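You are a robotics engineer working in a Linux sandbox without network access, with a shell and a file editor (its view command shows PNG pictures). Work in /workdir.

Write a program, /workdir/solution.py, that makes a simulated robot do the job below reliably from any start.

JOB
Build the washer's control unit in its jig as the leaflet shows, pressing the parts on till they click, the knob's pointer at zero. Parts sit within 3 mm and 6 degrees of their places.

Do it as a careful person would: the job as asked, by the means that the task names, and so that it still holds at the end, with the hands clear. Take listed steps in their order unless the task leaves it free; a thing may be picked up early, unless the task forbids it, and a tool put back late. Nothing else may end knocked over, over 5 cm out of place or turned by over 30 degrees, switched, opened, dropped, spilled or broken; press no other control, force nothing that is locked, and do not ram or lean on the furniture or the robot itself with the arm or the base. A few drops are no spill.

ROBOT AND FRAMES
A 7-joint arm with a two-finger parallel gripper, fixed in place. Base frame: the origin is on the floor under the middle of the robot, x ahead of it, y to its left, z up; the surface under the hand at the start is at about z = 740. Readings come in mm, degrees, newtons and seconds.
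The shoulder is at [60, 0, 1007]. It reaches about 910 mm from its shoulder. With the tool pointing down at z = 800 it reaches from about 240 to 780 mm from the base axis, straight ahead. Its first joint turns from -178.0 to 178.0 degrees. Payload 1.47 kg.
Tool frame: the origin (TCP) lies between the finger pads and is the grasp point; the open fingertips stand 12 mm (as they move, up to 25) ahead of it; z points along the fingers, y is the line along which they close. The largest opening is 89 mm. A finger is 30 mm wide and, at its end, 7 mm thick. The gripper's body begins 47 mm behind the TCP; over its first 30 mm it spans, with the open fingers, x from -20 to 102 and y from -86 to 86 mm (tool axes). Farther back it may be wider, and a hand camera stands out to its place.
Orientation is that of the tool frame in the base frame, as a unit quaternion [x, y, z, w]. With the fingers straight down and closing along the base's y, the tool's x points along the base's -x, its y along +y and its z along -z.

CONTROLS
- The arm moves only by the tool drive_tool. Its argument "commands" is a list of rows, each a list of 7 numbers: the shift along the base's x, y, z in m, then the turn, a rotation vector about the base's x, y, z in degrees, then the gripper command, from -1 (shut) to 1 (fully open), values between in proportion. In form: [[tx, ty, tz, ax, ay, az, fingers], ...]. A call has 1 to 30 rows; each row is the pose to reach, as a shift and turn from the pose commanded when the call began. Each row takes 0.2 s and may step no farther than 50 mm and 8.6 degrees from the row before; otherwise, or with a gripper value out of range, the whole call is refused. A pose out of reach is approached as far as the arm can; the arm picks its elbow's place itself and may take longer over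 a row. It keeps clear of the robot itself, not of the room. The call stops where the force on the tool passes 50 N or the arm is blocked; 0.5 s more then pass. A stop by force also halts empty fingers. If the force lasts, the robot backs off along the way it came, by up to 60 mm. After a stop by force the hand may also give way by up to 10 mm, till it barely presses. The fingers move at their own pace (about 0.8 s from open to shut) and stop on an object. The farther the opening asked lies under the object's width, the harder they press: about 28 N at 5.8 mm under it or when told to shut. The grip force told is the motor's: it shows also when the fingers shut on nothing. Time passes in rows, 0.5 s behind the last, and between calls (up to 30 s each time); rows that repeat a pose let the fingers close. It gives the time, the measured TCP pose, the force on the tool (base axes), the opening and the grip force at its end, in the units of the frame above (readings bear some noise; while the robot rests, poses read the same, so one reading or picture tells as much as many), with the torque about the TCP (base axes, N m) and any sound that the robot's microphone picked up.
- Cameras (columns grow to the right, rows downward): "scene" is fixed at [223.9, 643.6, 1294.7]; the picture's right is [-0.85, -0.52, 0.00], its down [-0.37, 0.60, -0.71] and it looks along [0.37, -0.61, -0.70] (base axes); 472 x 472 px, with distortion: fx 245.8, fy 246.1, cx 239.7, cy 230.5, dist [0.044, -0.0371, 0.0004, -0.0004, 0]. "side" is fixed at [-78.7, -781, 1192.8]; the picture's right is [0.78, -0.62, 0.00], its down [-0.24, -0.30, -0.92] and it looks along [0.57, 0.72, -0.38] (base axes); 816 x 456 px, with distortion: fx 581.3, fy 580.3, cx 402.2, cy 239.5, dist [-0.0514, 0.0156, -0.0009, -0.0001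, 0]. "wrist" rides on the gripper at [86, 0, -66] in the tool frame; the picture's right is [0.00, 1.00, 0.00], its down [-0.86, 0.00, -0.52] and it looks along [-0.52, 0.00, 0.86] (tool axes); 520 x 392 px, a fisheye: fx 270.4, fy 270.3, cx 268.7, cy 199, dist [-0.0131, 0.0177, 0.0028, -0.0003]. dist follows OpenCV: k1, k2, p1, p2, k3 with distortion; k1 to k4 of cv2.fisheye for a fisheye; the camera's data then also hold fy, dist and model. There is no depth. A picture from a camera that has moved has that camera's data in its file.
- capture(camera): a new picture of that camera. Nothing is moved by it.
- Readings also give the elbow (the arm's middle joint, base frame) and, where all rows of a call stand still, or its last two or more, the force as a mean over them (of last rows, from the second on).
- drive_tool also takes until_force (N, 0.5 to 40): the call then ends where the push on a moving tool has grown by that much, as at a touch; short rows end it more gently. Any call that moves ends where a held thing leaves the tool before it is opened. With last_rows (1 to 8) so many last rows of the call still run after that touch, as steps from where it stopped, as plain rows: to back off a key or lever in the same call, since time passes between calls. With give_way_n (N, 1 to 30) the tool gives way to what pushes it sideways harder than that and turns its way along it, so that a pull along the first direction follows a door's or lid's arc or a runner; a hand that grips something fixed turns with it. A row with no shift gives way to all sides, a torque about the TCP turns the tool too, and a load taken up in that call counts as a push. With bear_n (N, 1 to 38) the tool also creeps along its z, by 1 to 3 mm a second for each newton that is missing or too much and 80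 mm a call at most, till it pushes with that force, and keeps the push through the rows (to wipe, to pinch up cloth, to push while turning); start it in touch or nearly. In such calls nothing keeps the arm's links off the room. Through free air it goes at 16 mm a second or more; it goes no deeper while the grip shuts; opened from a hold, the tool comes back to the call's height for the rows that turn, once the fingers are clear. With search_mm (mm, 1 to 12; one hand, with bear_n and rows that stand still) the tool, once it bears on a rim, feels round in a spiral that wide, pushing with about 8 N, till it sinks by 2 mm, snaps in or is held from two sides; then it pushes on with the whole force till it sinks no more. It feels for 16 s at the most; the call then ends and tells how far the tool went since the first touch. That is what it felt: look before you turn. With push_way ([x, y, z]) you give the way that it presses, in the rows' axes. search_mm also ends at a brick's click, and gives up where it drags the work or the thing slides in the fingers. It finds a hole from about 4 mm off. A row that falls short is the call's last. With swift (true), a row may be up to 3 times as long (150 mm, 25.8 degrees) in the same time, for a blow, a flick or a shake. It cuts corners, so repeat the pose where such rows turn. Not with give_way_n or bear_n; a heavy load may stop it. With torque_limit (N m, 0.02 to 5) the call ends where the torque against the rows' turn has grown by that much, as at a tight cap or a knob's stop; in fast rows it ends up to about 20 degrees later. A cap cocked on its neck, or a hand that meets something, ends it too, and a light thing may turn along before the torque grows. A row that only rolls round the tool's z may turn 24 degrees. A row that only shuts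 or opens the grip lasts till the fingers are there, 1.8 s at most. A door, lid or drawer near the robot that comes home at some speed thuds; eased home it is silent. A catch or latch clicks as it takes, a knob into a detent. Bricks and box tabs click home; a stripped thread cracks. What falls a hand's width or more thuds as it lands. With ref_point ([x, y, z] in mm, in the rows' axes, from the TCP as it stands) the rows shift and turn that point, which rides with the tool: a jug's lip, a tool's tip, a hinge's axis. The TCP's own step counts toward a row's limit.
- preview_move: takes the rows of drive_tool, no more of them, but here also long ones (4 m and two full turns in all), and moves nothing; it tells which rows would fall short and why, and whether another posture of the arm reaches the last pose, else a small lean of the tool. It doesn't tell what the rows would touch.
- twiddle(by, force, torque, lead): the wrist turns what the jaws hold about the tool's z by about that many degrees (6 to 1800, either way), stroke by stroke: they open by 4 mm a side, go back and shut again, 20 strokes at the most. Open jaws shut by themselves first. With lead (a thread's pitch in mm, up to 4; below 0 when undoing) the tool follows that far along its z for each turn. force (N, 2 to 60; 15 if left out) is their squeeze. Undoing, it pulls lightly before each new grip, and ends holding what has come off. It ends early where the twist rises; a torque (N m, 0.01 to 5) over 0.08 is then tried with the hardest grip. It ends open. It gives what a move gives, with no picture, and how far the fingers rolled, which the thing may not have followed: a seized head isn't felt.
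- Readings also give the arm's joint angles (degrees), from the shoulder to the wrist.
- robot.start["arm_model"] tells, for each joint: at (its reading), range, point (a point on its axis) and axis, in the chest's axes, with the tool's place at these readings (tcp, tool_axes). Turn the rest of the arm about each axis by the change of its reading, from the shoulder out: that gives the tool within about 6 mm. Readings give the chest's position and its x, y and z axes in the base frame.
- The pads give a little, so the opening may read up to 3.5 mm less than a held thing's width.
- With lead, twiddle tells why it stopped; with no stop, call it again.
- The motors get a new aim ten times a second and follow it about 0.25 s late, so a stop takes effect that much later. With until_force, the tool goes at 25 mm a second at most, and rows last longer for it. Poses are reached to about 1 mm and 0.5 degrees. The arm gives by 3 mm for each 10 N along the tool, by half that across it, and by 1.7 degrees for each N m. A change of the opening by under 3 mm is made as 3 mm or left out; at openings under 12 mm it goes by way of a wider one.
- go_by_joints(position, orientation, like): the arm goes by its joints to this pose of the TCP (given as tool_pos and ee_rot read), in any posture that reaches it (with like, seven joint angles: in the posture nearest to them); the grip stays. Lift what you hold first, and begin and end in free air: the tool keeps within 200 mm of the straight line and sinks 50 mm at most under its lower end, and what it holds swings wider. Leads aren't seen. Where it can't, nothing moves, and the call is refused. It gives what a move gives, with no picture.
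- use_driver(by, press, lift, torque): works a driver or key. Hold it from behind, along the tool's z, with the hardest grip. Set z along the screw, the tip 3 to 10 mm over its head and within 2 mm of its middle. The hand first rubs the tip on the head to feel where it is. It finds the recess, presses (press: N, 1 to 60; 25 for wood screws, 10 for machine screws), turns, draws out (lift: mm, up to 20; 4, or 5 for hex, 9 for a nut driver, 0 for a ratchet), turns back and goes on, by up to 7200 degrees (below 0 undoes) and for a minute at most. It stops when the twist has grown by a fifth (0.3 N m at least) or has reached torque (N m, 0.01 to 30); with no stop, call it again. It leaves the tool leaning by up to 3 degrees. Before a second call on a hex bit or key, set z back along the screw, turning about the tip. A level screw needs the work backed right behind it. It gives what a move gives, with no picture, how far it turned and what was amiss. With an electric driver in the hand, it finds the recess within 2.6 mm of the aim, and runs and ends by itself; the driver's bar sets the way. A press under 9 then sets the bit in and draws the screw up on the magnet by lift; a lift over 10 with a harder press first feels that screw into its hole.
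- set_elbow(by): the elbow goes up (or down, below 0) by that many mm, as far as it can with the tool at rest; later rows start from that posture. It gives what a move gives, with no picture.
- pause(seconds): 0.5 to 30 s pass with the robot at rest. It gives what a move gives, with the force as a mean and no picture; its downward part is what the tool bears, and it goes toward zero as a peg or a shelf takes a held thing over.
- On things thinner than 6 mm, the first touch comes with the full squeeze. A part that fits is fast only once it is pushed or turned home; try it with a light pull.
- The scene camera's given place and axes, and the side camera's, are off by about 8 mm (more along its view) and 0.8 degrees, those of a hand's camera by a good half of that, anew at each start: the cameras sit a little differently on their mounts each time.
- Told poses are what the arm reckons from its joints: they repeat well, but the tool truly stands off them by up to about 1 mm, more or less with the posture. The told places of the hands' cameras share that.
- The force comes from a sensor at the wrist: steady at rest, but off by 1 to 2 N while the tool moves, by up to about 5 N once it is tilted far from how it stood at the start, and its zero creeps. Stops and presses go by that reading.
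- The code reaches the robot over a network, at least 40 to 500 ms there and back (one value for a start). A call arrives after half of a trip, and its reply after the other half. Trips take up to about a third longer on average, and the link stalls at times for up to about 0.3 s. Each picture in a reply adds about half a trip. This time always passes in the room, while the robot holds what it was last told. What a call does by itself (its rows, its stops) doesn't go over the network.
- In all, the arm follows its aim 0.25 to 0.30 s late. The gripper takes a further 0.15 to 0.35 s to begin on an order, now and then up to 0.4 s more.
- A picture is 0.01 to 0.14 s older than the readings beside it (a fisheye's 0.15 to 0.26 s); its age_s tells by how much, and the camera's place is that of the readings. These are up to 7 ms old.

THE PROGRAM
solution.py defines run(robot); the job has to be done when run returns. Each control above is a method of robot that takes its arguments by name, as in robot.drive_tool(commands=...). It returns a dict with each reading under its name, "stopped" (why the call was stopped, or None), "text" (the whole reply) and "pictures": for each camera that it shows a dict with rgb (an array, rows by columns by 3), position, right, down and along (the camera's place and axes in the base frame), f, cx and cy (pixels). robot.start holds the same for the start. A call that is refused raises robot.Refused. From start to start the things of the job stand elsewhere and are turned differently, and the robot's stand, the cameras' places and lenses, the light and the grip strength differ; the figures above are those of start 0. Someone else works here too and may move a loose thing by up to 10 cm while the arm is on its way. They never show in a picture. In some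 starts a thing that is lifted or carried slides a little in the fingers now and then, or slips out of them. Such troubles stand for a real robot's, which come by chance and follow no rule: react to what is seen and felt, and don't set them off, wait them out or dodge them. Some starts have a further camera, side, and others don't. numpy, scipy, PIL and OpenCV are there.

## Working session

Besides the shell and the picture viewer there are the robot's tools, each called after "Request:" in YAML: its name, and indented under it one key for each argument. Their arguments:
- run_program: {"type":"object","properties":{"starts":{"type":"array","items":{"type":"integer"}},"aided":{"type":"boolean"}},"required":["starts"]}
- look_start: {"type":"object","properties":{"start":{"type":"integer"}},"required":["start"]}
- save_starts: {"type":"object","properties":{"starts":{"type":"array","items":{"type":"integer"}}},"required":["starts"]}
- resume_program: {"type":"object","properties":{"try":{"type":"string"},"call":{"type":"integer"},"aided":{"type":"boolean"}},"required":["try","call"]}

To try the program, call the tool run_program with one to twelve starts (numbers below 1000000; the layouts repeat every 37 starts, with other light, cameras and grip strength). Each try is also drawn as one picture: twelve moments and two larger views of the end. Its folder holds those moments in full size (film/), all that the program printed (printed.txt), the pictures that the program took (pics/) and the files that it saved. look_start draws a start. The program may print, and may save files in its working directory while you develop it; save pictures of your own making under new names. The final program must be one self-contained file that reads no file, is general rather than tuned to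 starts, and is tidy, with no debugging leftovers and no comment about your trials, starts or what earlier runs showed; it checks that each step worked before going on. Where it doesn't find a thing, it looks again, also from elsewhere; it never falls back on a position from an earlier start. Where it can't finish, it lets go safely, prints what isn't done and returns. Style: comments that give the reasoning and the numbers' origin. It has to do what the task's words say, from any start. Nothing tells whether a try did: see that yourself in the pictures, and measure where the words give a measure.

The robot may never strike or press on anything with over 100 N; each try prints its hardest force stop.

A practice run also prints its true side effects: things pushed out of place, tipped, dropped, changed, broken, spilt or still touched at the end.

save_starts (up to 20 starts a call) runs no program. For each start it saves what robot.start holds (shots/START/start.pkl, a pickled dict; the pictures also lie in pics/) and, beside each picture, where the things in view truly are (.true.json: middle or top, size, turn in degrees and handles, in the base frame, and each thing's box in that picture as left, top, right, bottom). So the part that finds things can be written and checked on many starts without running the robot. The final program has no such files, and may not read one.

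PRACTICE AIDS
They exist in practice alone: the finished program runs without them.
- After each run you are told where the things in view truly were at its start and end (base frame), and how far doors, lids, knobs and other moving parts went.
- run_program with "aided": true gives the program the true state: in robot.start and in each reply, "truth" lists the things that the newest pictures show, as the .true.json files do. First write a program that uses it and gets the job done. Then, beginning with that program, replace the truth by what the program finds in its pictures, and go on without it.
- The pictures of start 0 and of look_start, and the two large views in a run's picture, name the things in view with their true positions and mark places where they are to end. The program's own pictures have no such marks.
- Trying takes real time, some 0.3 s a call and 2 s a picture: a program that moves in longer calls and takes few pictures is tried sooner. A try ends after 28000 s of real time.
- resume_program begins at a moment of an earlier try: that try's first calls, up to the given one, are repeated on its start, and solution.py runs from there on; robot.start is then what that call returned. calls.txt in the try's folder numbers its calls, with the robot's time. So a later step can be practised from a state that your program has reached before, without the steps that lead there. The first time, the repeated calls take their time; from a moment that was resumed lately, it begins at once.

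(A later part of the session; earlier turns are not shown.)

```bash
cd /workdir && cat src/f_parts.py src/g_bench.py
```

```text
# ---------------------------------------------------------------- the kit
# The sizes were measured on the parts, in pictures from several sides. Each
# frame has its origin under the middle of the thing and the axes of the built
# unit: x to the right as seen from the jig's label, y to the rear, z up.

def jig_shape():
    shape = Shape(2).box(0, 0, 299.4, 114, 0, 8).rectangle(0, -49.7, 100, 12, 8)
    shape.box(136.3, 0, 11.8, 84.2, 8, 20)
    for i, j in CORNERS:
        shape.circle(141 * i, 48.2 * j, 8, 9).box(121.3 * i, 35.9 * j, 18, 12.4, 8, 20)
    for side in (-1, 1):
        shape.box(-136.3, 25.05 * side, 11.8, 34.1, 8, 20)      # the notch for the tab lies between
        shape.line((112.2 * side, -29, 11), (112.2 * side, 29, 11))
    return shape


def housing_shape():
    shape = Shape(2).box(0, 0, 259.4, 59.4, 0, 10.5, hollow=True).box(-139.2, 0, 19, 12, 1.5, 9.3)
    # The top of the lip catches more light than what lies on either side of it.
    shape.rectangle(0, 0, 251.4, 51.5, 16.4, 1).rectangle(0, 0, 247.4, 47.6, 16.4, -1)
    for side in (-1, 1):
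        shape.solid(0, 24.8 * side, 251.4, 2, 0, 16.4).solid(124.7 * side, 0, 2, 51.5, 0, 16.4)
        for x in (37, 43, 109, 115):        # the edges of the ribs that bear the board
            shape.line((x * side, -23, 6), (x * side, 23, 6))
    return shape


def board_shape():
    shape = Shape(1.5).solid(0, 0, 229, 46, 0, 2).box(-41.5, 0, 23, 22, 2, 20)
    shape.outline([(-122.75, -23), (122.75, -23), (122.75, 23), (-114.75, 23), (-122.75, 15)], 2)
    shape.drum(-109, 0, 7.5, 2, 6).box(-74, 0, 12, 12, 2, 6).box(0, 0, 32, 10, 2, 6).drum(38, 0, 7.5, 2, 6)
    for x in (62, 86, 110):
        shape.box(x, 0, 8, 12, 2, 6)
    return shape


def fascia_shape():
    shape = Shape(1.5).box(0, 0, 259, 59, 0, 19.7).circle(-74, 0, 11, 19.2, -1)
    shape.circle(-74, 0, 30.8, 24, -1).rectangle(0, 0, 39.2, 17, 24, -1)      # the rims for ring and bezel
    for x in (-114, 46, 68, 90, 112):       # the rings printed round the buttons, 1 mm wide
        shape.circle(x, 0, 16.1, 19.7, 1).circle(x, 0, 18.1, 19.7, -1)
    return shape


def display_shape():
    shape = Shape().box(0, 0, 43.6, 21.7, 0, 17)
    for x in (-13.9, -5, 5, 13.9):
        shape.rectangle(x, 0, 6.2, 12.4, 17)
    return shape


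@dataclass(eq=False)
class Kind:
    """A kind of part."""
    name: str
    shape: Shape
    size: tuple             # length, width and height
    tint: tuple             # blueness, greenness and brightness against the mat
    period: float           # the turn after which it looks and fits the same; 0: any turn
    tips: float             # how high over its foot the fingertips stay, to clear what surrounds its seat
    round: bool = False
    body: tuple = None      # what the fingers take, if not the whole: middle x, length, width, height
    mark: tuple = None      # a point and its tint, which tell one end from the other
    socket: tuple = None    # length and width of the hollow in its foot

    def __post_init__(self):
        self.body = self.body or (0, *self.size)
        self.long = self.size[0] > 200
        self.points = np.vstack(self.shape.points)
        if self.socket and self.round:
            self.shape.circle(0, 0, self.socket[0], 0, 1)
        elif self.socket:
            self.shape.rectangle(0, 0, *self.socket, 0, 1)

    def loop(self, length, width, z):
        """Points round the part's axis: on a circle if it is round, else on a rectangle."""
        rays = np.array([direction(yaw) for yaw in range(0, 360, 15)])
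        if not self.round:
            rays /= np.abs(rays).max(1, keepdims=True)
        return rays * (length / 2, width / 2, 0) + z * UP


def cap(colour, tint):
    return Kind(f'{colour} cap', Shape(0.7).drum(0, 0, 13.9, 0.4, 12, bevel=1), (14.1, 14.1, 12), tint, 0, 2.5,
                round=True, socket=(5.7, 5.7))


JIG = Kind('jig', jig_shape(), (299.4, 114, 20), (-0.45, 0, 0.3), 360, 0,
           mark=((42, -49.7, 8), (-1.6, 0.4, 0.2)))     # its yellow label
HOUSING = Kind('housing', housing_shape(), (259.4, 59.4, 16.4), (-0.38, 0, 0.25), 360, 2,
               body=(0, 259.4, 59.4, 10.5), mark=((-141, 0, 9), (-0.37, 0, -0.5)))      # its tab
BOARD = Kind('circuit board', board_shape(), (245.5, 46, 20), (-0.3, 0.5, -0.2), 360, 6,
             body=(-41.5, 23, 22, 20), mark=((-41.5, 7, 20), (-1.6, 0.4, 0.1)))         # its transformer
FASCIA = Kind('fascia', fascia_shape(), (259, 59, 27), (-0.42, 0, 0.7), 360, 4,
              body=(0, 259, 59, 19.7), mark=((-74, 0, 19), (-0.35, 0, -0.8)))           # its hole for the shaft
CAPACITOR = Kind('capacitor', Shape(0.7).drum(0, 0, 15.7, 0, 17.4, bevel=1.7),
                 (16, 16, 17.5), (-0.28, -0.3, 0), 0, 8.5, round=True, socket=(7.4, 7.4))
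SELECTOR = Kind('selector switch', Shape(0.7).box(0, 0, 22, 22, 0, 14).drum(0, 0, 5.8, 14, 36),
                (22, 22, 36), (-0.55, 0.03, 0.5), 90, 4, body=(0, 22, 22, 14))
DISPLAY = Kind('display module', display_shape(), (43.6, 21.7, 17), (-0.42, 0, -0.55), 180, 6, socket=(32.3, 10.5))
BUZZER = Kind('buzzer', Shape(0.7).drum(0, 0, 12.7, 0, 14.7, bevel=0.5).circle(0, 0, 2.7, 14.7, 1),
              (12.6, 12.6, 14.7), (-0.37, 0, -0.75), 0, 5, round=True, socket=(7.7, 7.7))
RELAY = Kind('relay', Shape(0.7).box(0, 0, 15, 19, 0, 16.8), (15, 19, 16.8), (-1.65, 0.03, -0.05), 180, 8,
             socket=(8.2, 12.3))
RING = Kind('dial ring', Shape().drum(0, 0, 43.5, 0, 8.8).circle(0, 0, 35.4, 8.8),
            (43.5, 43.5, 8.8), (-0.4, 0, 0.2), 0, 1.8, round=True)
BEZEL = Kind('display bezel', Shape().box(0, 0, 49.8, 27.7, 0, 8.9).rectangle(0, 0, 38.2, 16.3, 8.9),
             (49.8, 27.7, 8.9), (-0.36, 0, -0.7), 180, 1.8, socket=(44.4, 22.5))
KNOB = Kind('programme knob', Shape().drum(0, 0, 27.2, 0.3, 24, bevel=1.4).rectangle(0, 7.1, 2.3, 10.1, 24.2, -1),
            (27.2, 27.2, 24), (-0.42, 0, 0.7), 360, 11, round=True,
            mark=((0, 8, 24), (-1.0, -0.25, 0.2)), socket=(6, 6))                       # its pointer
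RED_CAP = cap('red', (-1.35, -0.45, -0.25))
GREY_CAP = cap('grey', (-0.37, 0, 0.12))
GREEN_CAP = cap('green', (-0.1, 0.6, -0.25))

# The leaflet stands on the bench like an easel: 420 mm wide, 315 mm up its
# face, leaning back by 32 degrees. Its frame is at the middle of its foot.
LEAFLET_LEAN = spin(x=-32)
LEAFLET = Shape(3).line((-210, 0, 1), (210, 0, 1))
LEAFLET.line((-210, 0, 1), apply(LEAFLET_LEAN, (-210, 0, 120))).line((210, 0, 1), apply(LEAFLET_LEAN, (210, 0, 120)))

# The leaflet's steps: each part, what it goes onto, and its seat there (x and height).
STEPS = (
    (HOUSING, JIG, 0, 11), (BOARD, HOUSING, 0, 6),
    (CAPACITOR, BOARD, -109, 2), (SELECTOR, BOARD, -74, 2),
    (DISPLAY, BOARD, 0, 2), (BUZZER, BOARD, 38, 2),
    (RELAY, BOARD, 62, 2), (RELAY, BOARD, 86, 2), (RELAY, BOARD, 110, 2),
    (FASCIA, HOUSING, 0, 11.3),
    (RING, FASCIA, -74, 20), (BEZEL, FASCIA, 0, 20), (KNOB, FASCIA, -74, 20.7),
    (RED_CAP, FASCIA, -114, 20), (GREY_CAP, FASCIA, 46, 20), (GREY_CAP, FASCIA, 68, 20),
    (GREY_CAP, FASCIA, 90, 20), (GREEN_CAP, FASCIA, 112, 20))
SMALL_KINDS = tuple(dict.fromkeys(step[0] for step in STEPS if not step[0].long))


# ---------------------------------------------------------------- what lies on the bench

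def chroma(tints):
    return np.hypot(tints[..., 0], 1.5 * tints[..., 1])


def foreign(tints):
    """Which tints, taken against the mat, are not the mat's.

    Grey differs from the blue by 0.37; shadows darken the mat by up to 0.5.
    """
    return (chroma(tints) > 0.17) | (np.abs(tints[..., 2]) > 0.6)


def misfit(tints, tint):
    """How unlike a tint others are; about 1 for the same paint. Strong colours vary more."""
    spread = 0.07 + 0.2 * np.abs(np.hypot(tint[0] + 0.4, tint[1]))
    return np.linalg.norm((tints - tint) / (spread, spread, 0.3), axis=-1)


@dataclass(eq=False)
class Thing:
    kind: Kind
    frame: np.ndarray
    belief: float = 1.0         # 0: something is there, but a close look did not bear out what
    distance: float = 0.0       # from the camera, when it was fitted
    shape: Shape = None         # its own, with all that has been fitted onto it

    def __post_init__(self):
        self.shape = self.shape or self.kind.shape

    @property
    def middle(self):
        return apply(self.frame, (0, 0, self.kind.body[3] / 2))

    @property
    def points(self):
        return apply(self.frame, self.kind.points)

    @property
    def upright(self):
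        return self.frame[2, 2] > 0.9

    @property
    def bulk(self):
        length, width, height = self.kind.size
        tab = 19 if self.kind is HOUSING else 0
        return Bulk(self.frame @ shift(-tab / 2, 0, height / 2), np.array([length + tab, width, height]) / 2,
                    self.kind.round)

    def grounded(self):
        """Its frame, turned as it is, with its middle over the origin and its lowest point at height zero."""
        return shift(*-self.middle[:2], -self.points[:, 2].min()) @ self.frame


def rests(kind):
    """The ways in which a small part can lie: its frame, the period of its yaw, and how likely that is."""
    ways = [(np.eye(4), kind.period, 1.0)]
    if kind.socket:     # the selector can't stand on its shaft, and the ring is the same either way up
        ways.append((spin(x=180), 0 if kind.round else 180, 0.75))
    if kind.round or kind.size[0] < 40:     # display and bezel are too slim to stay on end
        ways.append((spin(y=90), 360, 1.0 if kind is SELECTOR else 0.75))
    if kind.size[0] != kind.size[1]:
        ways.append((spin(y=90) @ spin(z=90), 360, 0.75))
    return [(Thing(kind, turned).grounded(), period, chance) for turned, period, chance in ways]


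class Plan:
    """The bench from above, pieced together from the nearest picture of each cell."""

    CELL = 4.0

    def __init__(self, views, middle, half, z):
        steps = np.arange(-half, half, self.CELL)
        self.cells = np.stack(np.broadcast_arrays(middle[0] + steps, middle[1] + steps[:, None], z), -1)
        self.tints = np.zeros(self.cells.shape, np.float32)
        nearest = np.full(self.cells.shape[:2], 700.0)
        for view in views:
            distance = np.linalg.norm(self.cells - view.eye, axis=-1)
            better = distance < nearest
            better[better] = view.shows(self.cells[better], 4)
            self.tints[better] = view.sample(view.project(self.cells), view.tints)[better]
            nearest[better] = distance[better]
        self.mat = np.float32((nearest < 700) * np.where(foreign(self.tints), -1, 1))

    def alike(self, tint):
        """1 for cells of this tint, 0.3 for other things, -1 for the mat and 0 where nothing was seen."""
        likeness = np.maximum(np.exp(-0.25 * misfit(self.tints, tint) ** 2), 0.3)
        return np.float32(likeness * (self.mat < 0) - (self.mat > 0))

    def match(self, patches, period):
        """The flat frame at which the patches (map, x, y, length, width) have the best mean, and that mean."""
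        steps = np.arange(-72, 73) * self.CELL
        offsets = np.stack(np.meshgrid(steps, steps), -1)
        best = (-2.0, None)
        for yaw in range(0, period, 3):
            local = offsets @ turn((0, 0, yaw))[:2, :2]
            kernels = {}
            for values, x, y, length, width in patches:
                inside = np.all(np.abs(local - (x, y)) <= (length / 2, width / 2), axis=-1)
                kernels.setdefault(id(values), [values, 0])[1] += inside / inside.sum() / len(patches)
            score = sum(cv2.filter2D(values, -1, kernel, borderType=cv2.BORDER_CONSTANT)
                        for values, kernel in kernels.values())
            if score.max() > best[0]:
                best = (float(score.max()), flat(*self.cells.reshape(-1, 3)[score.argmax()], yaw))
        return best[1], best[0]

    def outline(self):
        """The mat's outline: the hull of its largest piece."""
        _, labels, stats, _ = cv2.connectedComponentsWithStats(
            cv2.erode(np.uint8(self.mat > 0), np.ones((3, 3))))
        return ConvexHull(self.cells[labels == 1 + stats[1:, 4].argmax()][:, :2]).equations


class Bench:
    """What is known of the bench: its height, the jig, the leaflet and the loose parts."""

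    def __init__(self, level):
        self.level = level
        self.mat = self.edge = self.jig = self.leaflet = None
        self.things = []

    def furniture(self):
        fixed = []
        if self.leaflet is not None:
            fixed.append(Bulk(self.leaflet @ LEAFLET_LEAN @ shift(0, 90, 155), np.array([218, 96, 168])))
        if self.jig is not None:
            fixed.append(Thing(JIG, self.jig).bulk)
            fixed.append(Bulk(self.jig @ shift(z=34), np.array([130, 30, 34])))     # room for the unit
        return fixed

    def on_mat(self, points, margin=0.0):
        return (points[..., :2] @ self.edge[:, :2].T + self.edge[:, 2]).max(-1) <= -margin

    def learn_mat(self, views):
        """The mat is the bluest large area; green and purple things are left out first."""
        tints = np.vstack([view.tints[:240:4, ::4].reshape(-1, 3) for view in views])
        tints = tints[np.abs(tints[:, 1]) < 0.1]
        self.mat = np.median(tints[tints[:, 0] > np.percentile(tints[:, 0], 80)], 0)
        for _ in range(3):
            self.mat = np.median(tints[np.linalg.norm((tints - self.mat)[:, :2], axis=1) < 0.12], 0)

    def balance(self, view):
        """Takes a picture's tints against the mat in it: the exposure changes from one to the next."""
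        same = np.linalg.norm((view.tints - self.mat)[..., :2], axis=-1) < 0.12
        view.tints = view.tints - np.float32(np.median(view.tints[same], 0) if same.sum() > 2000 else self.mat)
        return view

    # ------------------------------------------------------------ the large things

    def find_long(self, kind, plan, views):
        """A long thing: a strip of its paint with mat all round, borne out by its edges."""
        length, width, _ = kind.size
        inner = (plan.alike(kind.tint), 0, 0, length - 8, width - 8)
        patches = [inner] * 4
        for side in (-1, 1):
            patches += [(plan.mat, 0, side * (width / 2 + 14), length, 12),
                        (plan.mat, side * (length / 2 + 20), 0, 24, width)]
        frame, score = plan.match(patches, 180)
        frame[2, 3] = self.level
        ends = [Thing(kind, *self.refit(kind.shape, frame @ spin(z=turned), views, (14, 10, 0, 0, 0, 4)))
                for turned in (0, 180)]
        thing = max(ends, key=lambda end: end.belief * self.marked(end, views, 6))
        return thing if score > 0.6 and thing.belief > 0.2 or score > 0.35 and thing.belief > 0.4 else None

    def find_leaflet(self, plan, views):
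        """The leaflet's foot: 420 mm of paper with mat in front of it and at both ends."""
        paper = -plan.mat
        frame, score = plan.match([(paper, -105, 16, 210, 24), (paper, 105, 16, 210, 24), (plan.mat, 0, -16, 420, 24),
                                   (plan.mat, -238, 6, 32, 24), (plan.mat, 238, 6, 32, 24)], 360)
        frame[2, 3] = self.level
        return self.refit(LEAFLET, frame, views, (16, 10, 0, 0, 0, 4))[0] if score > 0.7 else None

    @staticmethod
    def refit(shape, frame, views, play):
        """Fits a shape in the picture that shows the most of it, from nearest."""
        points = apply(frame, np.vstack(shape.points)[::9])
        view = max(views, key=lambda view: view.shows(points).mean() - np.linalg.norm(view.eye - frame[:3, 3]) / 1000)
        return fit(view, shape, frame, play, frame[:3, :3])

    @staticmethod
    def marked(thing, views, play):
        """From 1 if the nearest picture shows a thing's mark within the play of its place, down to 0.4 if not."""
        point, tint = thing.kind.mark
        around = apply(thing.frame, point + lattice(*[np.linspace(-play, play, 9)] * 2, (0,)))
        views = [view for view in views if view.shows(around).all()]
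        if not views:
            return 0.7
        view = min(views, key=lambda view: np.linalg.norm(view.eye - around[0]))
        unlike = np.percentile(misfit(view.sample(view.project(around)[None], view.tints)[0], tint), 5)
        return 0.4 + 0.6 * np.exp(-0.1 * unlike ** 2)

    # ------------------------------------------------------------ the small parts

    def blind(self, view, bulks):
        """The mask of where a picture can't show the mat: beyond its edge, and behind the fingers and the bulks."""
        rows, columns = view.rgb.shape[:2]
        points = view.on_level(lattice(range(0, rows, 2), range(0, columns, 2), (0,))[:, 1::-1], self.level)
        clear = self.on_mat(points)
        clear[clear] = view.shows(points[clear], 2.5)
        for bulk in bulks:
            clear[clear] = ~bulk.hides(view.eye, points[clear], 3)
        return ~clear.reshape(-1, len(range(0, columns, 2))).repeat(2, 0).repeat(2, 1)[:rows, :columns]

    def update(self, view, others=()):
        """Brings the loose parts up to date with a picture. Others, from other sides, help to tell top from foot."""
        stuff = foreign(view.tints)
        not_mat = np.float32(grown(stuff | self.blind(view, self.furniture()), 2))
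        self.things = [thing for thing in self.things
                       if view.sample(view.project(thing.points)[None], not_mat).mean() > 0.5]
        blind = self.blind(view, self.furniture() + [thing.bulk for thing in self.things if thing.kind.long])
        for spot, distance in self.spots(view, stuff & ~blind, blind):
            shadows = {thing: view.silhouette(thing.points) for thing in self.things if not thing.kind.long}
            known = [thing for thing, mask in shadows.items() if (mask & spot).sum() > 0.1 * mask.sum()]
            explained = grown(sum((shadows[thing] for thing in known), 0 * spot), 3)
            stray = (spot & ~explained).sum() > max(25, 0.15 * spot.sum())
            # A part is fitted anew only if it has moved or is now seen from much nearer.
            thing = None
            if len(known) < 2 and (stray or any(other.distance > 1.2 * distance for other in known)):
                thing = self.recognise(view, spot, blind, others)
            if thing and (stray or thing.belief > 0.6 * min(known[0].belief, 0.6)):
                self.things = [other for other in self.things if other not in known]
            else:
                thing = known and stray and self.recognise(view, spot & ~explained, blind | explained, others)
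            if thing:
                thing.distance = distance
                self.things.append(thing)

    def spots(self, view, stuff, blind):
        """The patches that are the size of a small part or two and lie mostly in open mat, with their distances."""
        _, labels, stats, _ = cv2.connectedComponentsWithStats(np.uint8(stuff))
        for label in np.flatnonzero((stats[:, 4] > 25) & (stats[:, 4] < 20000)):
            spot = labels == label
            points = view.on_level(pixels_of(spot), self.level + 8)
            distance = np.linalg.norm(points.mean(0) - view.eye)
            if (5 < np.linalg.norm(points - points.mean(0), axis=1).max() < 65 and distance < 520
                    and blind[grown(spot, 1) & ~spot].mean() < 0.35):
                yield spot, distance

    def recognise(self, view, spot, blind, others=()):
        """The kind and pose that explain a spot best, by its paint, its outline and its edges; or None."""
        depth = cv2.distanceTransform(np.uint8(spot), cv2.DIST_L2, 3)
        tint = view.tints[depth >= min(2.5, 0.6 * depth.max())].mean(0)
        if chroma(tint) > 0.5:
            # The blur spreads a strong colour; the true outline is where it has faded to less than half.
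            spot = spot & (chroma(view.tints) > 0.45 * chroma(tint))
        filled = view.silhouette(view.on_level(pixels_of(spot), self.level)) & ~blind
        centre = centre_of(filled)

        def centre_on_spot(thing):
            height = thing.middle[2]
            thing.frame[:3, 3] += view.on_level(centre, height) - thing.middle
            for _ in range(2):
                own = centre_of(view.silhouette(thing.points[::2]) & ~blind, centre)
                thing.frame[:3, 3] += view.on_level(centre, height) - view.on_level(own, height)
            return thing

        def likeness(thing, play):
            own = view.silhouette(thing.points[::2]) & ~blind
            mark = self.marked(thing, [view], play) if thing.kind.mark and thing.upright else 1
            return np.count_nonzero(own & filled) / np.count_nonzero(own | filled) * mark * thing.belief

        guesses = []
        for kind in SMALL_KINDS:
            paint = np.exp(-0.04 * misfit(tint, kind.tint) ** 2)
            for rest, period, chance in rests(kind) if paint > 0.6 else ():
                turned = [centre_on_spot(Thing(kind, flat(0, 0, self.level, yaw) @ rest, paint * chance))
                          for yaw in range(0, period or 1, 30)]
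                guesses += sorted(((likeness(guess, 2), guess, period) for guess in turned), key=itemgetter(0))[-4:]
        # Fitting takes time, so it is done only for the guesses that cover the spot about as well as the best.
        least = max([0.2] + [0.5 * score for score, _, _ in guesses])
        found = []
        for score, guess, period in guesses:
            if score > least:
                guess.frame, support = fit(view, guess.kind.shape, guess.frame, (3, 3, 0, 0, 0, 16 if period else 0))
                guess.belief = support * likeness(guess, 1) * np.prod([self.right_end(guess, each) for each in (view, *others)])
                found.append(guess)
        return max((guess for guess in found if guess.belief > 0.25), key=lambda guess: guess.belief, default=None)

    @staticmethod
    def right_end(thing, view):
        """How much likelier a pose gets by whether the end that faces the camera shows a socket.

        A socket is darker than its rim by 0.4 to 2 in brightness, the middle of a top by 0.2 at most.
        """
        kind, eye = thing.kind, apply(inverse(thing.frame), view.eye)
        foot = eye[2] < 0
        if not kind.socket or not view.shows(thing.points[::5]).all():
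            return 1.0

        def brightness(size):
            points = apply(thing.frame, kind.loop(*size, 0 if foot else kind.size[2]))
            return view.sample(view.project(points)[None], view.tints)[0, :, 2]

        socket = np.array(kind.socket)
        inside = np.r_[brightness(0.3 * socket), brightness(socket - 2)]
        darker = np.median(brightness((socket + kind.size[:2]) / 2)) - np.percentile(inside, 20)
        facing = np.interp(abs(eye[2]) / np.linalg.norm(eye), (0.15, 0.35), (0, 1))
        return np.interp(darker, (0.2, 0.45), (0.4, 1.5) if foot else (1, 0.4)) ** facing
```

```bash
cd /workdir && cat src/h_kin.py src/i_plan.py dev/debug.py dev/mk.sh dev/ev.py
```

```text
# ---------------------------------------------------------------- the arm

class Kinematics:
    """The arm's joints, from the model in robot.start."""

    # With the elbow bent less than 42 degrees the arm is within 10 mm of full
    # stretch and no longer follows a straight line well.
    LEAST_BEND = 42.0

    def __init__(self, start):
        model, chest = start['arm_model'], np.array(start['chest position'])
        self.at = np.array(model['at'])
        self.low, self.high = np.array(model['range']).T + [[3], [-3]]
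        self.low[3] = self.LEAST_BEND
        self.points = np.array(model['point']) + chest
        self.axes = np.array(model['axis']) / np.linalg.norm(model['axis'], axis=1, keepdims=True)
        self.tool = pose(np.array(model['tcp']) + chest, np.array(model['tool_axes']).T)
        self.shoulder = self.points[0]

    def forward(self, joints):
        """The tool's pose, and each joint's place and axis."""
        rotation, offset, points, axes = np.eye(3), np.zeros(3), [], []
        for point, axis, angle in zip(self.points, self.axes, joints - self.at):
            points.append(rotation @ point + offset)
            axes.append(rotation @ axis)
            own = turn(axis * angle)
            offset = offset + rotation @ (point - own @ point)
            rotation = rotation @ own
        return pose(offset, rotation) @ self.tool, np.array(points), np.array(axes)

    def bearing(self, point):
        return heading(point - self.shoulder)

    def radius(self, point):
        return float(np.linalg.norm((point - self.shoulder)[:2]))

    def at_polar(self, radius, bearing, z):
        return np.array([*(self.shoulder + radius * direction(bearing))[:2], z])

    def solve(self, tool):
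        """The elbow-up posture that reaches a pose, or None. The third joint stays at zero."""
        bearing = self.bearing(tool[:3, 3])
        roll = wrap(bearing - heading(tool[:3, 1]) - 90)
        joints, moving = np.array([bearing, 25, 0, 110, 0, 45, roll], float), [0, 1, 3, 4, 5, 6]
        for _ in range(25):
            reached, points, axes = self.forward(joints)
            # 200 mm of lever put turns and shifts on one scale.
            error = np.r_[tool[:3, 3] - reached[:3, 3], 200 * np.radians(turn_of(tool[:3, :3] @ reached[:3, :3].T))]
            if np.linalg.norm(error) < 0.3:
                joints[[0, 4, 6]] = wrap(joints[[0, 4, 6]])
                return joints if np.all((joints >= self.low) & (joints <= self.high)) else None
            slopes = np.vstack([np.cross(axes, reached[:3, 3] - points).T, 200 * axes.T])[:, moving]
            step = np.degrees(np.linalg.solve(slopes.T @ slopes + 30 * np.eye(6), slopes.T @ error))
            joints[moving] += step * min(1, 30 / np.abs(step).max())
        return None


def hand(position, yaw, lean=0.0):
    """A tool pose, fingers down, with the camera on the side that yaw names.

    A lean above zero swings the fingertips toward that side and raises the camera.
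    """
    return flat(*position, yaw) @ spin(y=-lean) @ spin(x=180)


class Dropped(Exception):
    """The part has left the fingers."""


class Arm:
    """The robot's controls in terms of poses."""

    def __init__(self, robot):
        self.robot, self.reply = robot, robot.start
        self.kinematics = Kinematics(robot.start)
        self.aim = self.tool
        self.fingers = 1.0
        self.mount = np.eye(4)
        self.snapped = False    # whether the last catch that was heard snapped in, rather than popped out
        self.load = None        # the opening at which a part is held

    @property
    def tool(self):
        return pose(self.reply['tool_pos'], Rotation.from_quat(self.reply['ee_rot']).as_matrix())

    @property
    def opening(self):
        return self.reply['grip_width']

    @property
    def joints(self):
        return np.array(self.reply['joint angles'])

    def note(self, reply):
        self.reply = reply
        for sound in re.findall('snap|pop', ' '.join(re.findall('^heard.*', reply['text'], re.MULTILINE))):
            self.snapped = sound == 'snap'
        if reply['stopped']:
            self.aim = self.tool
        if self.load and self.opening < self.load - 4:
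            self.load = None
            raise Dropped
        return not reply['stopped']

    def drive(self, poses, **options):
        """One row for each pose. Tells whether the call ran to its end."""
        rows = [[*((p - self.aim)[:3, 3] / 1000), *turn_of(p[:3, :3] @ self.aim[:3, :3].T), self.fingers]
                for p in poses]
        reply = self.robot.drive_tool(commands=[[float(x) for x in row] for row in rows], **options)
        self.aim = poses[-1]
        return self.note(reply)

    def follow(self, poses, **options):
        return all(self.drive(poses[k:k + 30], **options) for k in range(0, len(poses), 30))

    def line(self, target, step=25.0, **options):
        """A straight move. The last row is repeated, so that the arm is at rest for a picture."""
        start = self.aim
        offset, swing = (target - start)[:3, 3], turn_of(target[:3, :3] @ start[:3, :3].T)
        count = int(max(np.linalg.norm(offset) / step, np.linalg.norm(swing) / 7)) + 1
        poses = [pose(start[:3, 3] + offset * k / count, turn(swing * k / count) @ start[:3, :3])
                 for k in range(1, count + 1)] + [target]
        return self.follow(poses, **options)

    def stay(self, rows, **options):
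        return self.drive([self.aim] * rows, **options)

    def open_to(self, opening):
        """Sets the opening that the following rows ask for; the command is linear in it."""
        self.fingers = float(np.clip(opening / 44.4 - 1, -1, 1))

    def sink(self, target, start, force):
        """Down onto a pose from start mm over it, till a touch. Tells whether there was one.

        Friction leaves the joints up to 1 mm short, alike for all of a move in one
        direction. So the miss is read on the way down and taken off the aim.
        """
        above = shift(z=start) @ target
        self.line(above, 5)
        offset, swing = (above - self.tool)[:3, 3] * (1, 1, 0), above[:3, :3] @ self.tool[:3, :3].T
        aim = pose(target[:3, 3] + offset, swing @ target[:3, :3])
        return not self.drive([shift(z=z) @ aim for z in np.arange(start - 3, -5, -3)], until_force=force)

    def relax(self):
        """Takes the load off without a pull or a shove: after a stop, the arm aims at where it truly is."""
        self.drive([self.aim @ shift(z=z) for z in range(1, 9)], until_force=1.5)

    def by_joints(self, joints):
        target = self.kinematics.forward(joints)[0]
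        try:
            reply = self.robot.go_by_joints(
                position=target[:3, 3].tolist(), like=joints.tolist(),
                orientation=Rotation.from_matrix(target[:3, :3]).as_quat().tolist())
        except self.robot.Refused:
            # The same way in rows; 3 degrees of all joints together stay under a row's 50 mm.
            postures = np.linspace(self.joints, joints, int(np.abs(joints - self.joints).sum() / 3) + 2)
            return self.follow([self.kinematics.forward(posture)[0] for posture in postures])
        self.aim = target
        return self.note(reply)

    def look(self):
        reply = self.robot.capture(camera='wrist')
        return View(reply['pictures']['wrist'], self.tool, self.opening, self.mount)



# ---------------------------------------------------------------- planning

def hand_points(opening):
    """Points on the outside of the fingers, the body and the camera, in the tool frame."""
    tip, inner = tip_depth(opening), opening / 2
    half = np.vstack([
        lattice(np.linspace(-15, 15, 5), (inner, inner + 7.5), tip - np.array([0, 8, 16, 28])),
        lattice((-19, 0, 19), (inner + 20, inner + 36), (tip - 42,)),
        lattice((-20, 10, 40, 70, 102), (0, 43, 86), (-47, -77)),
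        lattice((-40, 35, 110), (0, 43, 86), (-85, -120)),
        lattice((-45, 45), (0, 55), (-170,))])
    return np.vstack([half, half * (1, -1, 1)])


def fingertips(width):
    """The corners of the fingers' ends as they hold a part, in the tool frame."""
    return lattice((-15, 15), (-width / 2 - 4, width / 2 + 4), (tip_depth(width),))


def swung(thing, tool, swing):
    """A thing as it is after the hand that holds it has leant on by the swing."""
    return Thing(thing.kind, tool @ spin(y=swing) @ inverse(tool) @ thing.frame)


@dataclass
class Grasp:
    tool: np.ndarray
    width: float
    use: str                # 'seat': straight to its seat; 'flip': to turn it up; 'shift': to lay it elsewhere
    cost: float = 0.0
    slack: float = 12.0     # how much wider than the part the fingers come
    swing: float = 0.0      # how far the hand leans on before it sets a flipped part down

    @property
    def opening(self):
        return self.width + self.slack


class Planner:
    """Chooses grasps, resting places and routes that the arm reaches and that touch nothing."""

    TRAVEL = 150.0      # the TCP's height in transit: the fingertips pass 58 mm over the finished unit
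    APPROACH = 32.0     # the last stretch to a part goes along the fingers
    # The lean at the grasp and the swing of a flip. The hand's body keeps 20 mm off the bench
    # between leans of -28 and 62 degrees, which makes just a quarter turn.
    FLIPS = ((-28, 90), (62, -90), (-28, 65), (62, -65), (50, -65))

    def __init__(self, kinematics, bench):
        self.kinematics, self.bench = kinematics, bench
        self.foot = Bulk(pose(kinematics.shoulder - 150 * UP), np.array([100, 100, 260]), True)    # the arm's own

    def raised(self, tool):
        return shift(z=max(0.0, self.bench.level + self.TRAVEL - tool[2, 3])) @ tool

    def obstacles(self, but=None):
        return self.bench.furniture() + [thing.bulk for thing in self.bench.things if thing is not but]

    def arm_clearance(self, joints, obstacles):
        """How far the forearm and wrist, taken as 55 mm thick all round, are from the bench and obstacles."""
        _, points, _ = self.kinematics.forward(joints)
        points = np.vstack([np.linspace(points[3], points[5], 7), np.linspace(points[5], points[6], 3)])
        return min(clearance(points, obstacles), points[:, 2].min() - self.bench.level) - 55

    def room(self, tool, opening, obstacles):
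        """The hand's clearance on its way in to a pose; zero if the arm can't work there."""
        own = hand_points(opening)
        points = apply(tool, np.vstack([own - (0, 0, back) for back in (0, 16, self.APPROACH)]))
        room = clearance(points, obstacles + [self.foot])
        if room < 0.5 or apply(tool, own[own[:, 2] < -30])[:, 2].min() < self.bench.level + 8:
            return 0.0
        joints = self.kinematics.solve(tool)
        if joints is None or self.arm_clearance(joints, obstacles) < 10 or self.kinematics.solve(self.hover(tool)) is None:
            return 0.0
        return room

    def hover(self, tool, long=False):
        """Where the last look at a part is taken. The camera stands back, if it can, to see a long one's near end."""
        back = self.raised(tool @ shift(35, 0, -110))
        if long and tool[2, 2] < -0.99 and self.kinematics.solve(back) is not None:
            return back
        return self.raised(tool @ shift(z=-110))

    def set_down(self, tool, width, height):
        """The tool moved up or down till the lowest corner of the fingers is so high over the bench."""
        return shift(z=self.bench.level + height - apply(tool, fingertips(width))[:, 2].min()) @ tool

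    def holds(self, thing):
        """Where the fingers can close on a thing: point, yaw, width, slack, and whether that suits its seat."""
        kind, frame = thing.kind, thing.frame
        x, length, width, height = kind.body
        middle, across = apply(frame, (x, 0, height / 2)), heading(frame[:3, 1]) - 90
        if kind.round and abs(frame[2, 2]) > 0.9:
            # The knob's pointer is measured best when it points at the camera.
            return [(middle, across + turned, width, 12, kind is not KNOB or turned == 90) for turned in range(0, 360, 15)]
        holds = [(middle, heading(frame[:3, axis]) + turned, span, 12, axis == 1 or kind.period == 90)
                 for axis, span in ((1, width), (0, length)) for turned in (-90, 90)
                 if abs(frame[2, axis]) < 0.5 and (axis == 1 or not kind.long)]
        if kind is FASCIA:
            # Side-on at the end of the reach, the hand leans too far for the whole width:
            # one finger then goes into the window, and the 21 mm of rail are pinched.
            holds += [(apply(frame, (0, 19 * side, 0)), across + turned, 21, 7, False)
                      for side in (-1, 1) for turned in (0, 180)]
        return holds

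    def grasps(self, thing):
        """The ways of taking a thing that bring it on: to its seat, or nearer to upright."""
        for point, yaw, span, slack, suits_seat in self.holds(thing):
            if not thing.upright:
                yield from self.flips(thing, yaw, span)
            elif suits_seat:
                yield Grasp(self.set_down(hand(point, yaw), span, thing.kind.tips), span, 'seat')

    def shifts(self, thing):
        """The ways of taking a thing only to lay it elsewhere, with a cost for leaning."""
        kind = thing.kind
        top = 2 * (thing.middle[2] - self.bench.level)
        for point, yaw, span, slack, _ in self.holds(thing):
            low = 2 if not kind.long else kind.tips if slack == 12 else 8
            for lean, side in product((-20, -10, 0, 10, 20, 28, 36, 44, 52), (0, -8, 8, -16, 16, -24, 24)):
                # A sideways lean lifts one fingertip; it still has to reach 6 mm down the part.
                if side and (kind.round or low + (span + 4) * np.sin(np.radians(abs(side))) > top - (6 if slack == 12 else 0)):
                    continue
                tool = hand(point, yaw, lean) @ spin(x=side)
                # Leaning, the pad's lower corner is brought to the part, rather than its middle.
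                touch = apply(tool, (np.clip(-lean / 2, -10, 10), 0, tip_depth(span) - 4))
                tool = self.set_down(shift(*(point - touch)[:2]) @ tool, span, low)
                yield Grasp(tool, span, 'shift', 200 + abs(lean) + 2 * abs(side) + 40 * (slack < 12), slack)

    def flips(self, thing, yaw, span):
        """Grasps from which a swing about the line of the fingers turns a part's top upward by one face.

        The fingers have to clear the bench both before and after, so their end cuts across the
        part's corner. That leaves too little of the smallest parts: these are swung by 65 degrees
        only, and tip onto the new face when they are let go.
        """
        _, length, width, height = thing.kind.body
        if thing.kind.round:
            length = width = 0      # the pads touch it along a line
        skin = apply(thing.frame, lattice(*(np.linspace(-0.4, 0.4, 5) * size for size in (length, width)),
                                          np.linspace(0.1, 0.9, 5) * height))
        new_base, new_height = np.ptp(thing.points[:, 2]), np.ptp(thing.points @ direction(yaw))
        tipping = np.degrees(np.arctan2(new_base, new_height))
        if new_height > 40 and not thing.kind.round:
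            return
        moves = lattice(np.arange(-20, 21), (0,), np.arange(-24, 8))
        for lean, swing in self.FLIPS:
            tool = hand(thing.middle, yaw, lean)
            after = swung(thing, tool, swing)
            if after.frame[2, 2] < thing.frame[2, 2] + 0.5 or 90 - abs(swing) > 0.65 * tipping:
                continue
            corners = fingertips(span) + moves[:, None]
            clear = ((apply(tool, corners)[..., 2].min(1) > self.bench.level + 2)
                     & (apply(tool @ spin(y=swing), corners)[..., 2].min(1) > after.points[:, 2].min() + 2))
            on_pad = apply(inverse(tool), skin) - moves[:, None]
            covered = ((np.abs(on_pad[..., 0]) < 14.5) & (on_pad[..., 2] < tip_depth(span) - 0.5)).mean(1) * clear
            best = (covered - 0.002 * np.linalg.norm(moves - (0, 0, 7), axis=1)).argmax()
            if covered[best] > 0.1:
                cost = 100 + 60 * max(0.0, 0.6 - covered[best]) + 15 * (abs(swing) < 90)
                yield Grasp(tool @ pose(moves[best]), span, 'flip', cost, swing=swing)

    def plan(self, thing, joints):
        """The best grasp and, unless it serves for the seat, where to set the thing down. None if there is none."""
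        obstacles = self.obstacles(but=thing)
        for grasps in (self.grasps, self.shifts):
            best = None
            for grasp in sorted(grasps(thing), key=lambda grasp: grasp.cost):
                if best and grasp.cost >= best[0]:
                    break
                room = self.room(grasp.tool, grasp.opening, obstacles)
                if not room:
                    continue
                roll = self.kinematics.solve(grasp.tool)[6]
                cost = grasp.cost + 6 * max(0.0, 8 - room) + (abs(roll) + abs(roll - joints[6])) / 30
                if best is None or cost < best[0]:
                    place = None if grasp.use == 'seat' else self.resting_place(thing, grasp)
                    if grasp.use == 'seat' or place is not None:
                        best = (cost, grasp, place)
            if best:
                return best[1:]
        return None

    def resting_place(self, thing, grasp):
        """A free spot within easy reach where the grasp can leave the thing and the next can take it.

        Returns the thing's frame as it is let go and as it then lies, or None.
        """
        kinematics, bench = self.kinematics, self.bench
        held, obstacles = inverse(grasp.tool) @ thing.frame, self.obstacles(but=thing)
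        released, settled = (swung(thing, grasp.tool, swing).grounded() for swing in (grasp.swing, 90 * np.sign(grasp.swing)))
        spots = [kinematics.at_polar(radius, bearing, bench.level)
                 for radius in range(360, 661, 30) for bearing in range(-90, 121, 4)]
        for spot in sorted((spot for spot in spots if bench.on_mat(spot, 60)),
                           key=lambda spot: np.linalg.norm(spot - thing.middle) + abs(kinematics.radius(spot) - 520)):
            if clearance(spot[None] + 8 * UP, obstacles) < 40:
                continue
            outward = kinematics.bearing(spot) - heading((released @ inverse(held))[:3, 1]) + 90
            for turned in (0, 30, -30, 60, -60, 90, -90, 180):
                place = flat(*spot, outward + turned)
                lying = Thing(thing.kind, place @ settled)
                points = lying.bulk.points()
                if (clearance(points, obstacles) > 28 and bench.on_mat(points, 30).all()
                        and self.room(place @ released @ inverse(held), grasp.opening, obstacles) > 8
                        and any(self.room(later.tool, later.opening, obstacles) > 3 for later in self.grasps(lying))):
                    return place @ released, lying.frame
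        return None

    def route(self, start, end, points):
        """Postures from one to the other, such that the points (tool frame) clear the furniture.

        The arm may go directly, draw in before or after it swings round, or both.
        """
        furniture, level = self.bench.furniture() + [self.foot], self.bench.level
        tucked = self.kinematics.solve(hand(self.kinematics.at_polar(430, 0, level + self.TRAVEL + 30), 0))

        def facing(posture, other):
            return np.r_[other[0], posture[1:6], other[6]]

        routes = []
        for stops in ([], [facing(end, start)], [facing(start, end)], [facing(tucked, start), facing(tucked, end)]):
            stops = [start, *stops, end]
            postures = np.vstack([np.linspace(a, b, int(np.abs(b - a).max() / 6) + 2) for a, b in zip(stops, stops[1:])])
            swept = np.vstack([apply(self.kinematics.forward(posture)[0], points) for posture in postures])
            routes.append((min(clearance(swept, furniture), swept[:, 2].min() - level - 30), stops))
            if routes[-1][0] > 25:
                break
        stops = max(routes, key=lambda route: route[0])[1]
        # go_by_joints keeps within 200 mm of the straight line, which holds for swings of up to 70 degrees.
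        return [posture for a, b in zip(stops, stops[1:])
                for posture in np.linspace(a, b, int(abs(b[0] - a[0]) / 70) + 2)[1:]]


# ---- development only
import pickle as _pk, time as _time
np.set_printoptions(precision=2, suppress=True, linewidth=200)
_LOG = open('log.txt', 'w'); _VIEWS = []
def _fmt(w):
    if isinstance(w, (float, np.floating)): return f'{w:.2f}'
    if isinstance(w, Thing): return f'<{w.kind.name} {w.frame[:2,3].round(1)} {yaw_of(w.frame @ spin(y=0 if w.upright else -90)):.0f} {"" if w.upright else "LYING "}b={w.belief:.2f}>'
    if isinstance(w, Grasp): return f'<{w.use} yaw {heading(w.tool[:3,1])-90:.0f} lean {np.degrees(np.arcsin(w.tool[2,0])):.0f}/{np.degrees(np.arcsin(w.tool[2,1])):.0f}>'
    if isinstance(w, np.ndarray) and w.shape == (4, 4): return f'[{w[:3,3].round(1)}]'
    if isinstance(w, (tuple, list)): return '(' + ' '.join(_fmt(x) for x in w) + ')'
    return str(w)
def _say(self, *words):
    print(f'{self.arm.reply["clock"]:6.1f} c{self.arm.calls} v{len(_VIEWS)-1}', *map(_fmt, words), file=_LOG, flush=True)
Builder.say = _say
Arm.calls = 0
_note, _look, _build, _run = Arm.note, Arm.look, Builder.build, run
def _n(self, reply):
    self.calls += 1
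    heard = [l for l in reply['text'].splitlines() if l.startswith('heard') and 'snap' not in l]
    if heard or reply['stopped'] and 'changed by as much' not in reply['stopped']:
        print(f'{reply["clock"]:6.1f} c{self.calls} !!', reply['stopped'], heard, reply['grip_width'], file=_LOG, flush=True)
    return _note(self, reply)
def _l(self):
    self.calls += 1
    reply = self.robot.capture(camera='wrist'); picture = reply['pictures']['wrist']
    b = _B[0]
    if b.held and reply.get('truth'):
        c = b.carried(); mid = apply(c.frame, (-9.5 if c.kind is HOUSING else 0, 0, c.kind.size[2] / 2))
        T = reply['truth']; T = T['things'] if isinstance(T, dict) else T
        t = min(T, key=lambda t: np.linalg.norm(np.array(t['centre']) - mid)) if T else None
        if t and np.linalg.norm(np.array(t['centre']) - mid) < 30:
            b.say('   truth in tool', t['name'], (np.array(t['centre']) - mid) @ self.tool[:3, :3], wrap(t.get('yaw', 0) - yaw_of(c.frame), c.kind.period or 1), t.get('tilt'))
    _VIEWS.append(dict(pic=picture, tool=self.tool, w=self.opening, mount=self.mount, level=b.bench.level, mat=b.bench.mat, truth=reply.get('truth'), leaflet=b.bench.leaflet, edge=b.bench.edge, done=list(_DONE),
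                       held=b.held and (b.held.kind.name, b.held.frame.copy()), unit=[(t.kind.name, t.frame.copy()) for t in b.unit.values()],
                       things=[(t.kind.name, t.frame.copy()) for t in b.bench.things]))
    _pk.dump(_VIEWS[-1], open(f'v{len(_VIEWS)-1:03d}.pkl', 'wb'))
    return View(picture, self.tool, self.opening, self.mount)
def _b(self, step):
    self.say('=====', step[0].name, step[2])
    _build(self, step); _DONE.append(STEPS.index(step))
_DONE = []
_B = []
_init = Builder.__init__
def _i(self, robot):
    _init(self, robot); _B.append(self)
Arm.note, Arm.look, Builder.build, Builder.__init__ = _n, _l, _b, _i
def run(robot):
    _go = robot.go_by_joints
    def go(**k):
        try: return _go(**k)
        except robot.Refused as e:
            _B[0].say('!! REFUSED', e, np.array(k['position']), np.array(k['like']), _B[0].arm.joints); raise
    robot.go_by_joints = go
    t = _time.time()
    _run(robot)
    _B[0].say('END', _time.time() - t, _time.process_time())
#!/bin/bash
# usage: mk.sh extra.py ... : builds solution.py from src plus the extra files
cd /workdir; cat src/[a-y]_*.py "$@" > solution.py; python3 -m py_compile solution.py
"""Prints the unusual lines of logs."""
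import sys,re,glob
import numpy as np
for run in sorted(sum((glob.glob(f'/workdir/runs/{a}') for a in sys.argv[1:]),[])):
    L=open(run+'/log.txt').read().splitlines(); print('##',run.split('/')[-1],L[-1][:60]); part=''; last=None; n=0
    for l in L:
        show=False
        if '=====' in l: part=l.split('===== ')[1]; continue
        if any(k in l for k in ('!!','DROP','looked round','descent','search','SLID','NOTE')): show=True
        if 'truth in tool' in l:
            v=np.array(re.search(r'\[(.*?)\]',l).group(1).split(),float); show=np.abs(v).max()>1.6
        if ' seen ' in l and 'None' in l.split('>')[0]: show=True
        if ' refitted ' in l and float(re.search(r'b=([\d.]+)',l).group(1))<.5: show=True
        if ' base ' in l and float(l.split()[-1])<.45: show=True
        if ' touch ' in l:
            v=np.array(re.search(r'\[(.*?)\]',l).group(1).split(),float); show=v[2]>(11 if 'knob' in part else 7 if 'housing' in part else 3.6)
        if ' stock ' in l and int(l.split()[4])!=18 and not part: print('   stock',l.split()[4])
        if show:
            n+=1
            if n<14: print('  ',part[:9],'|',re.sub(r'\s+',' ',l)[:150])
```

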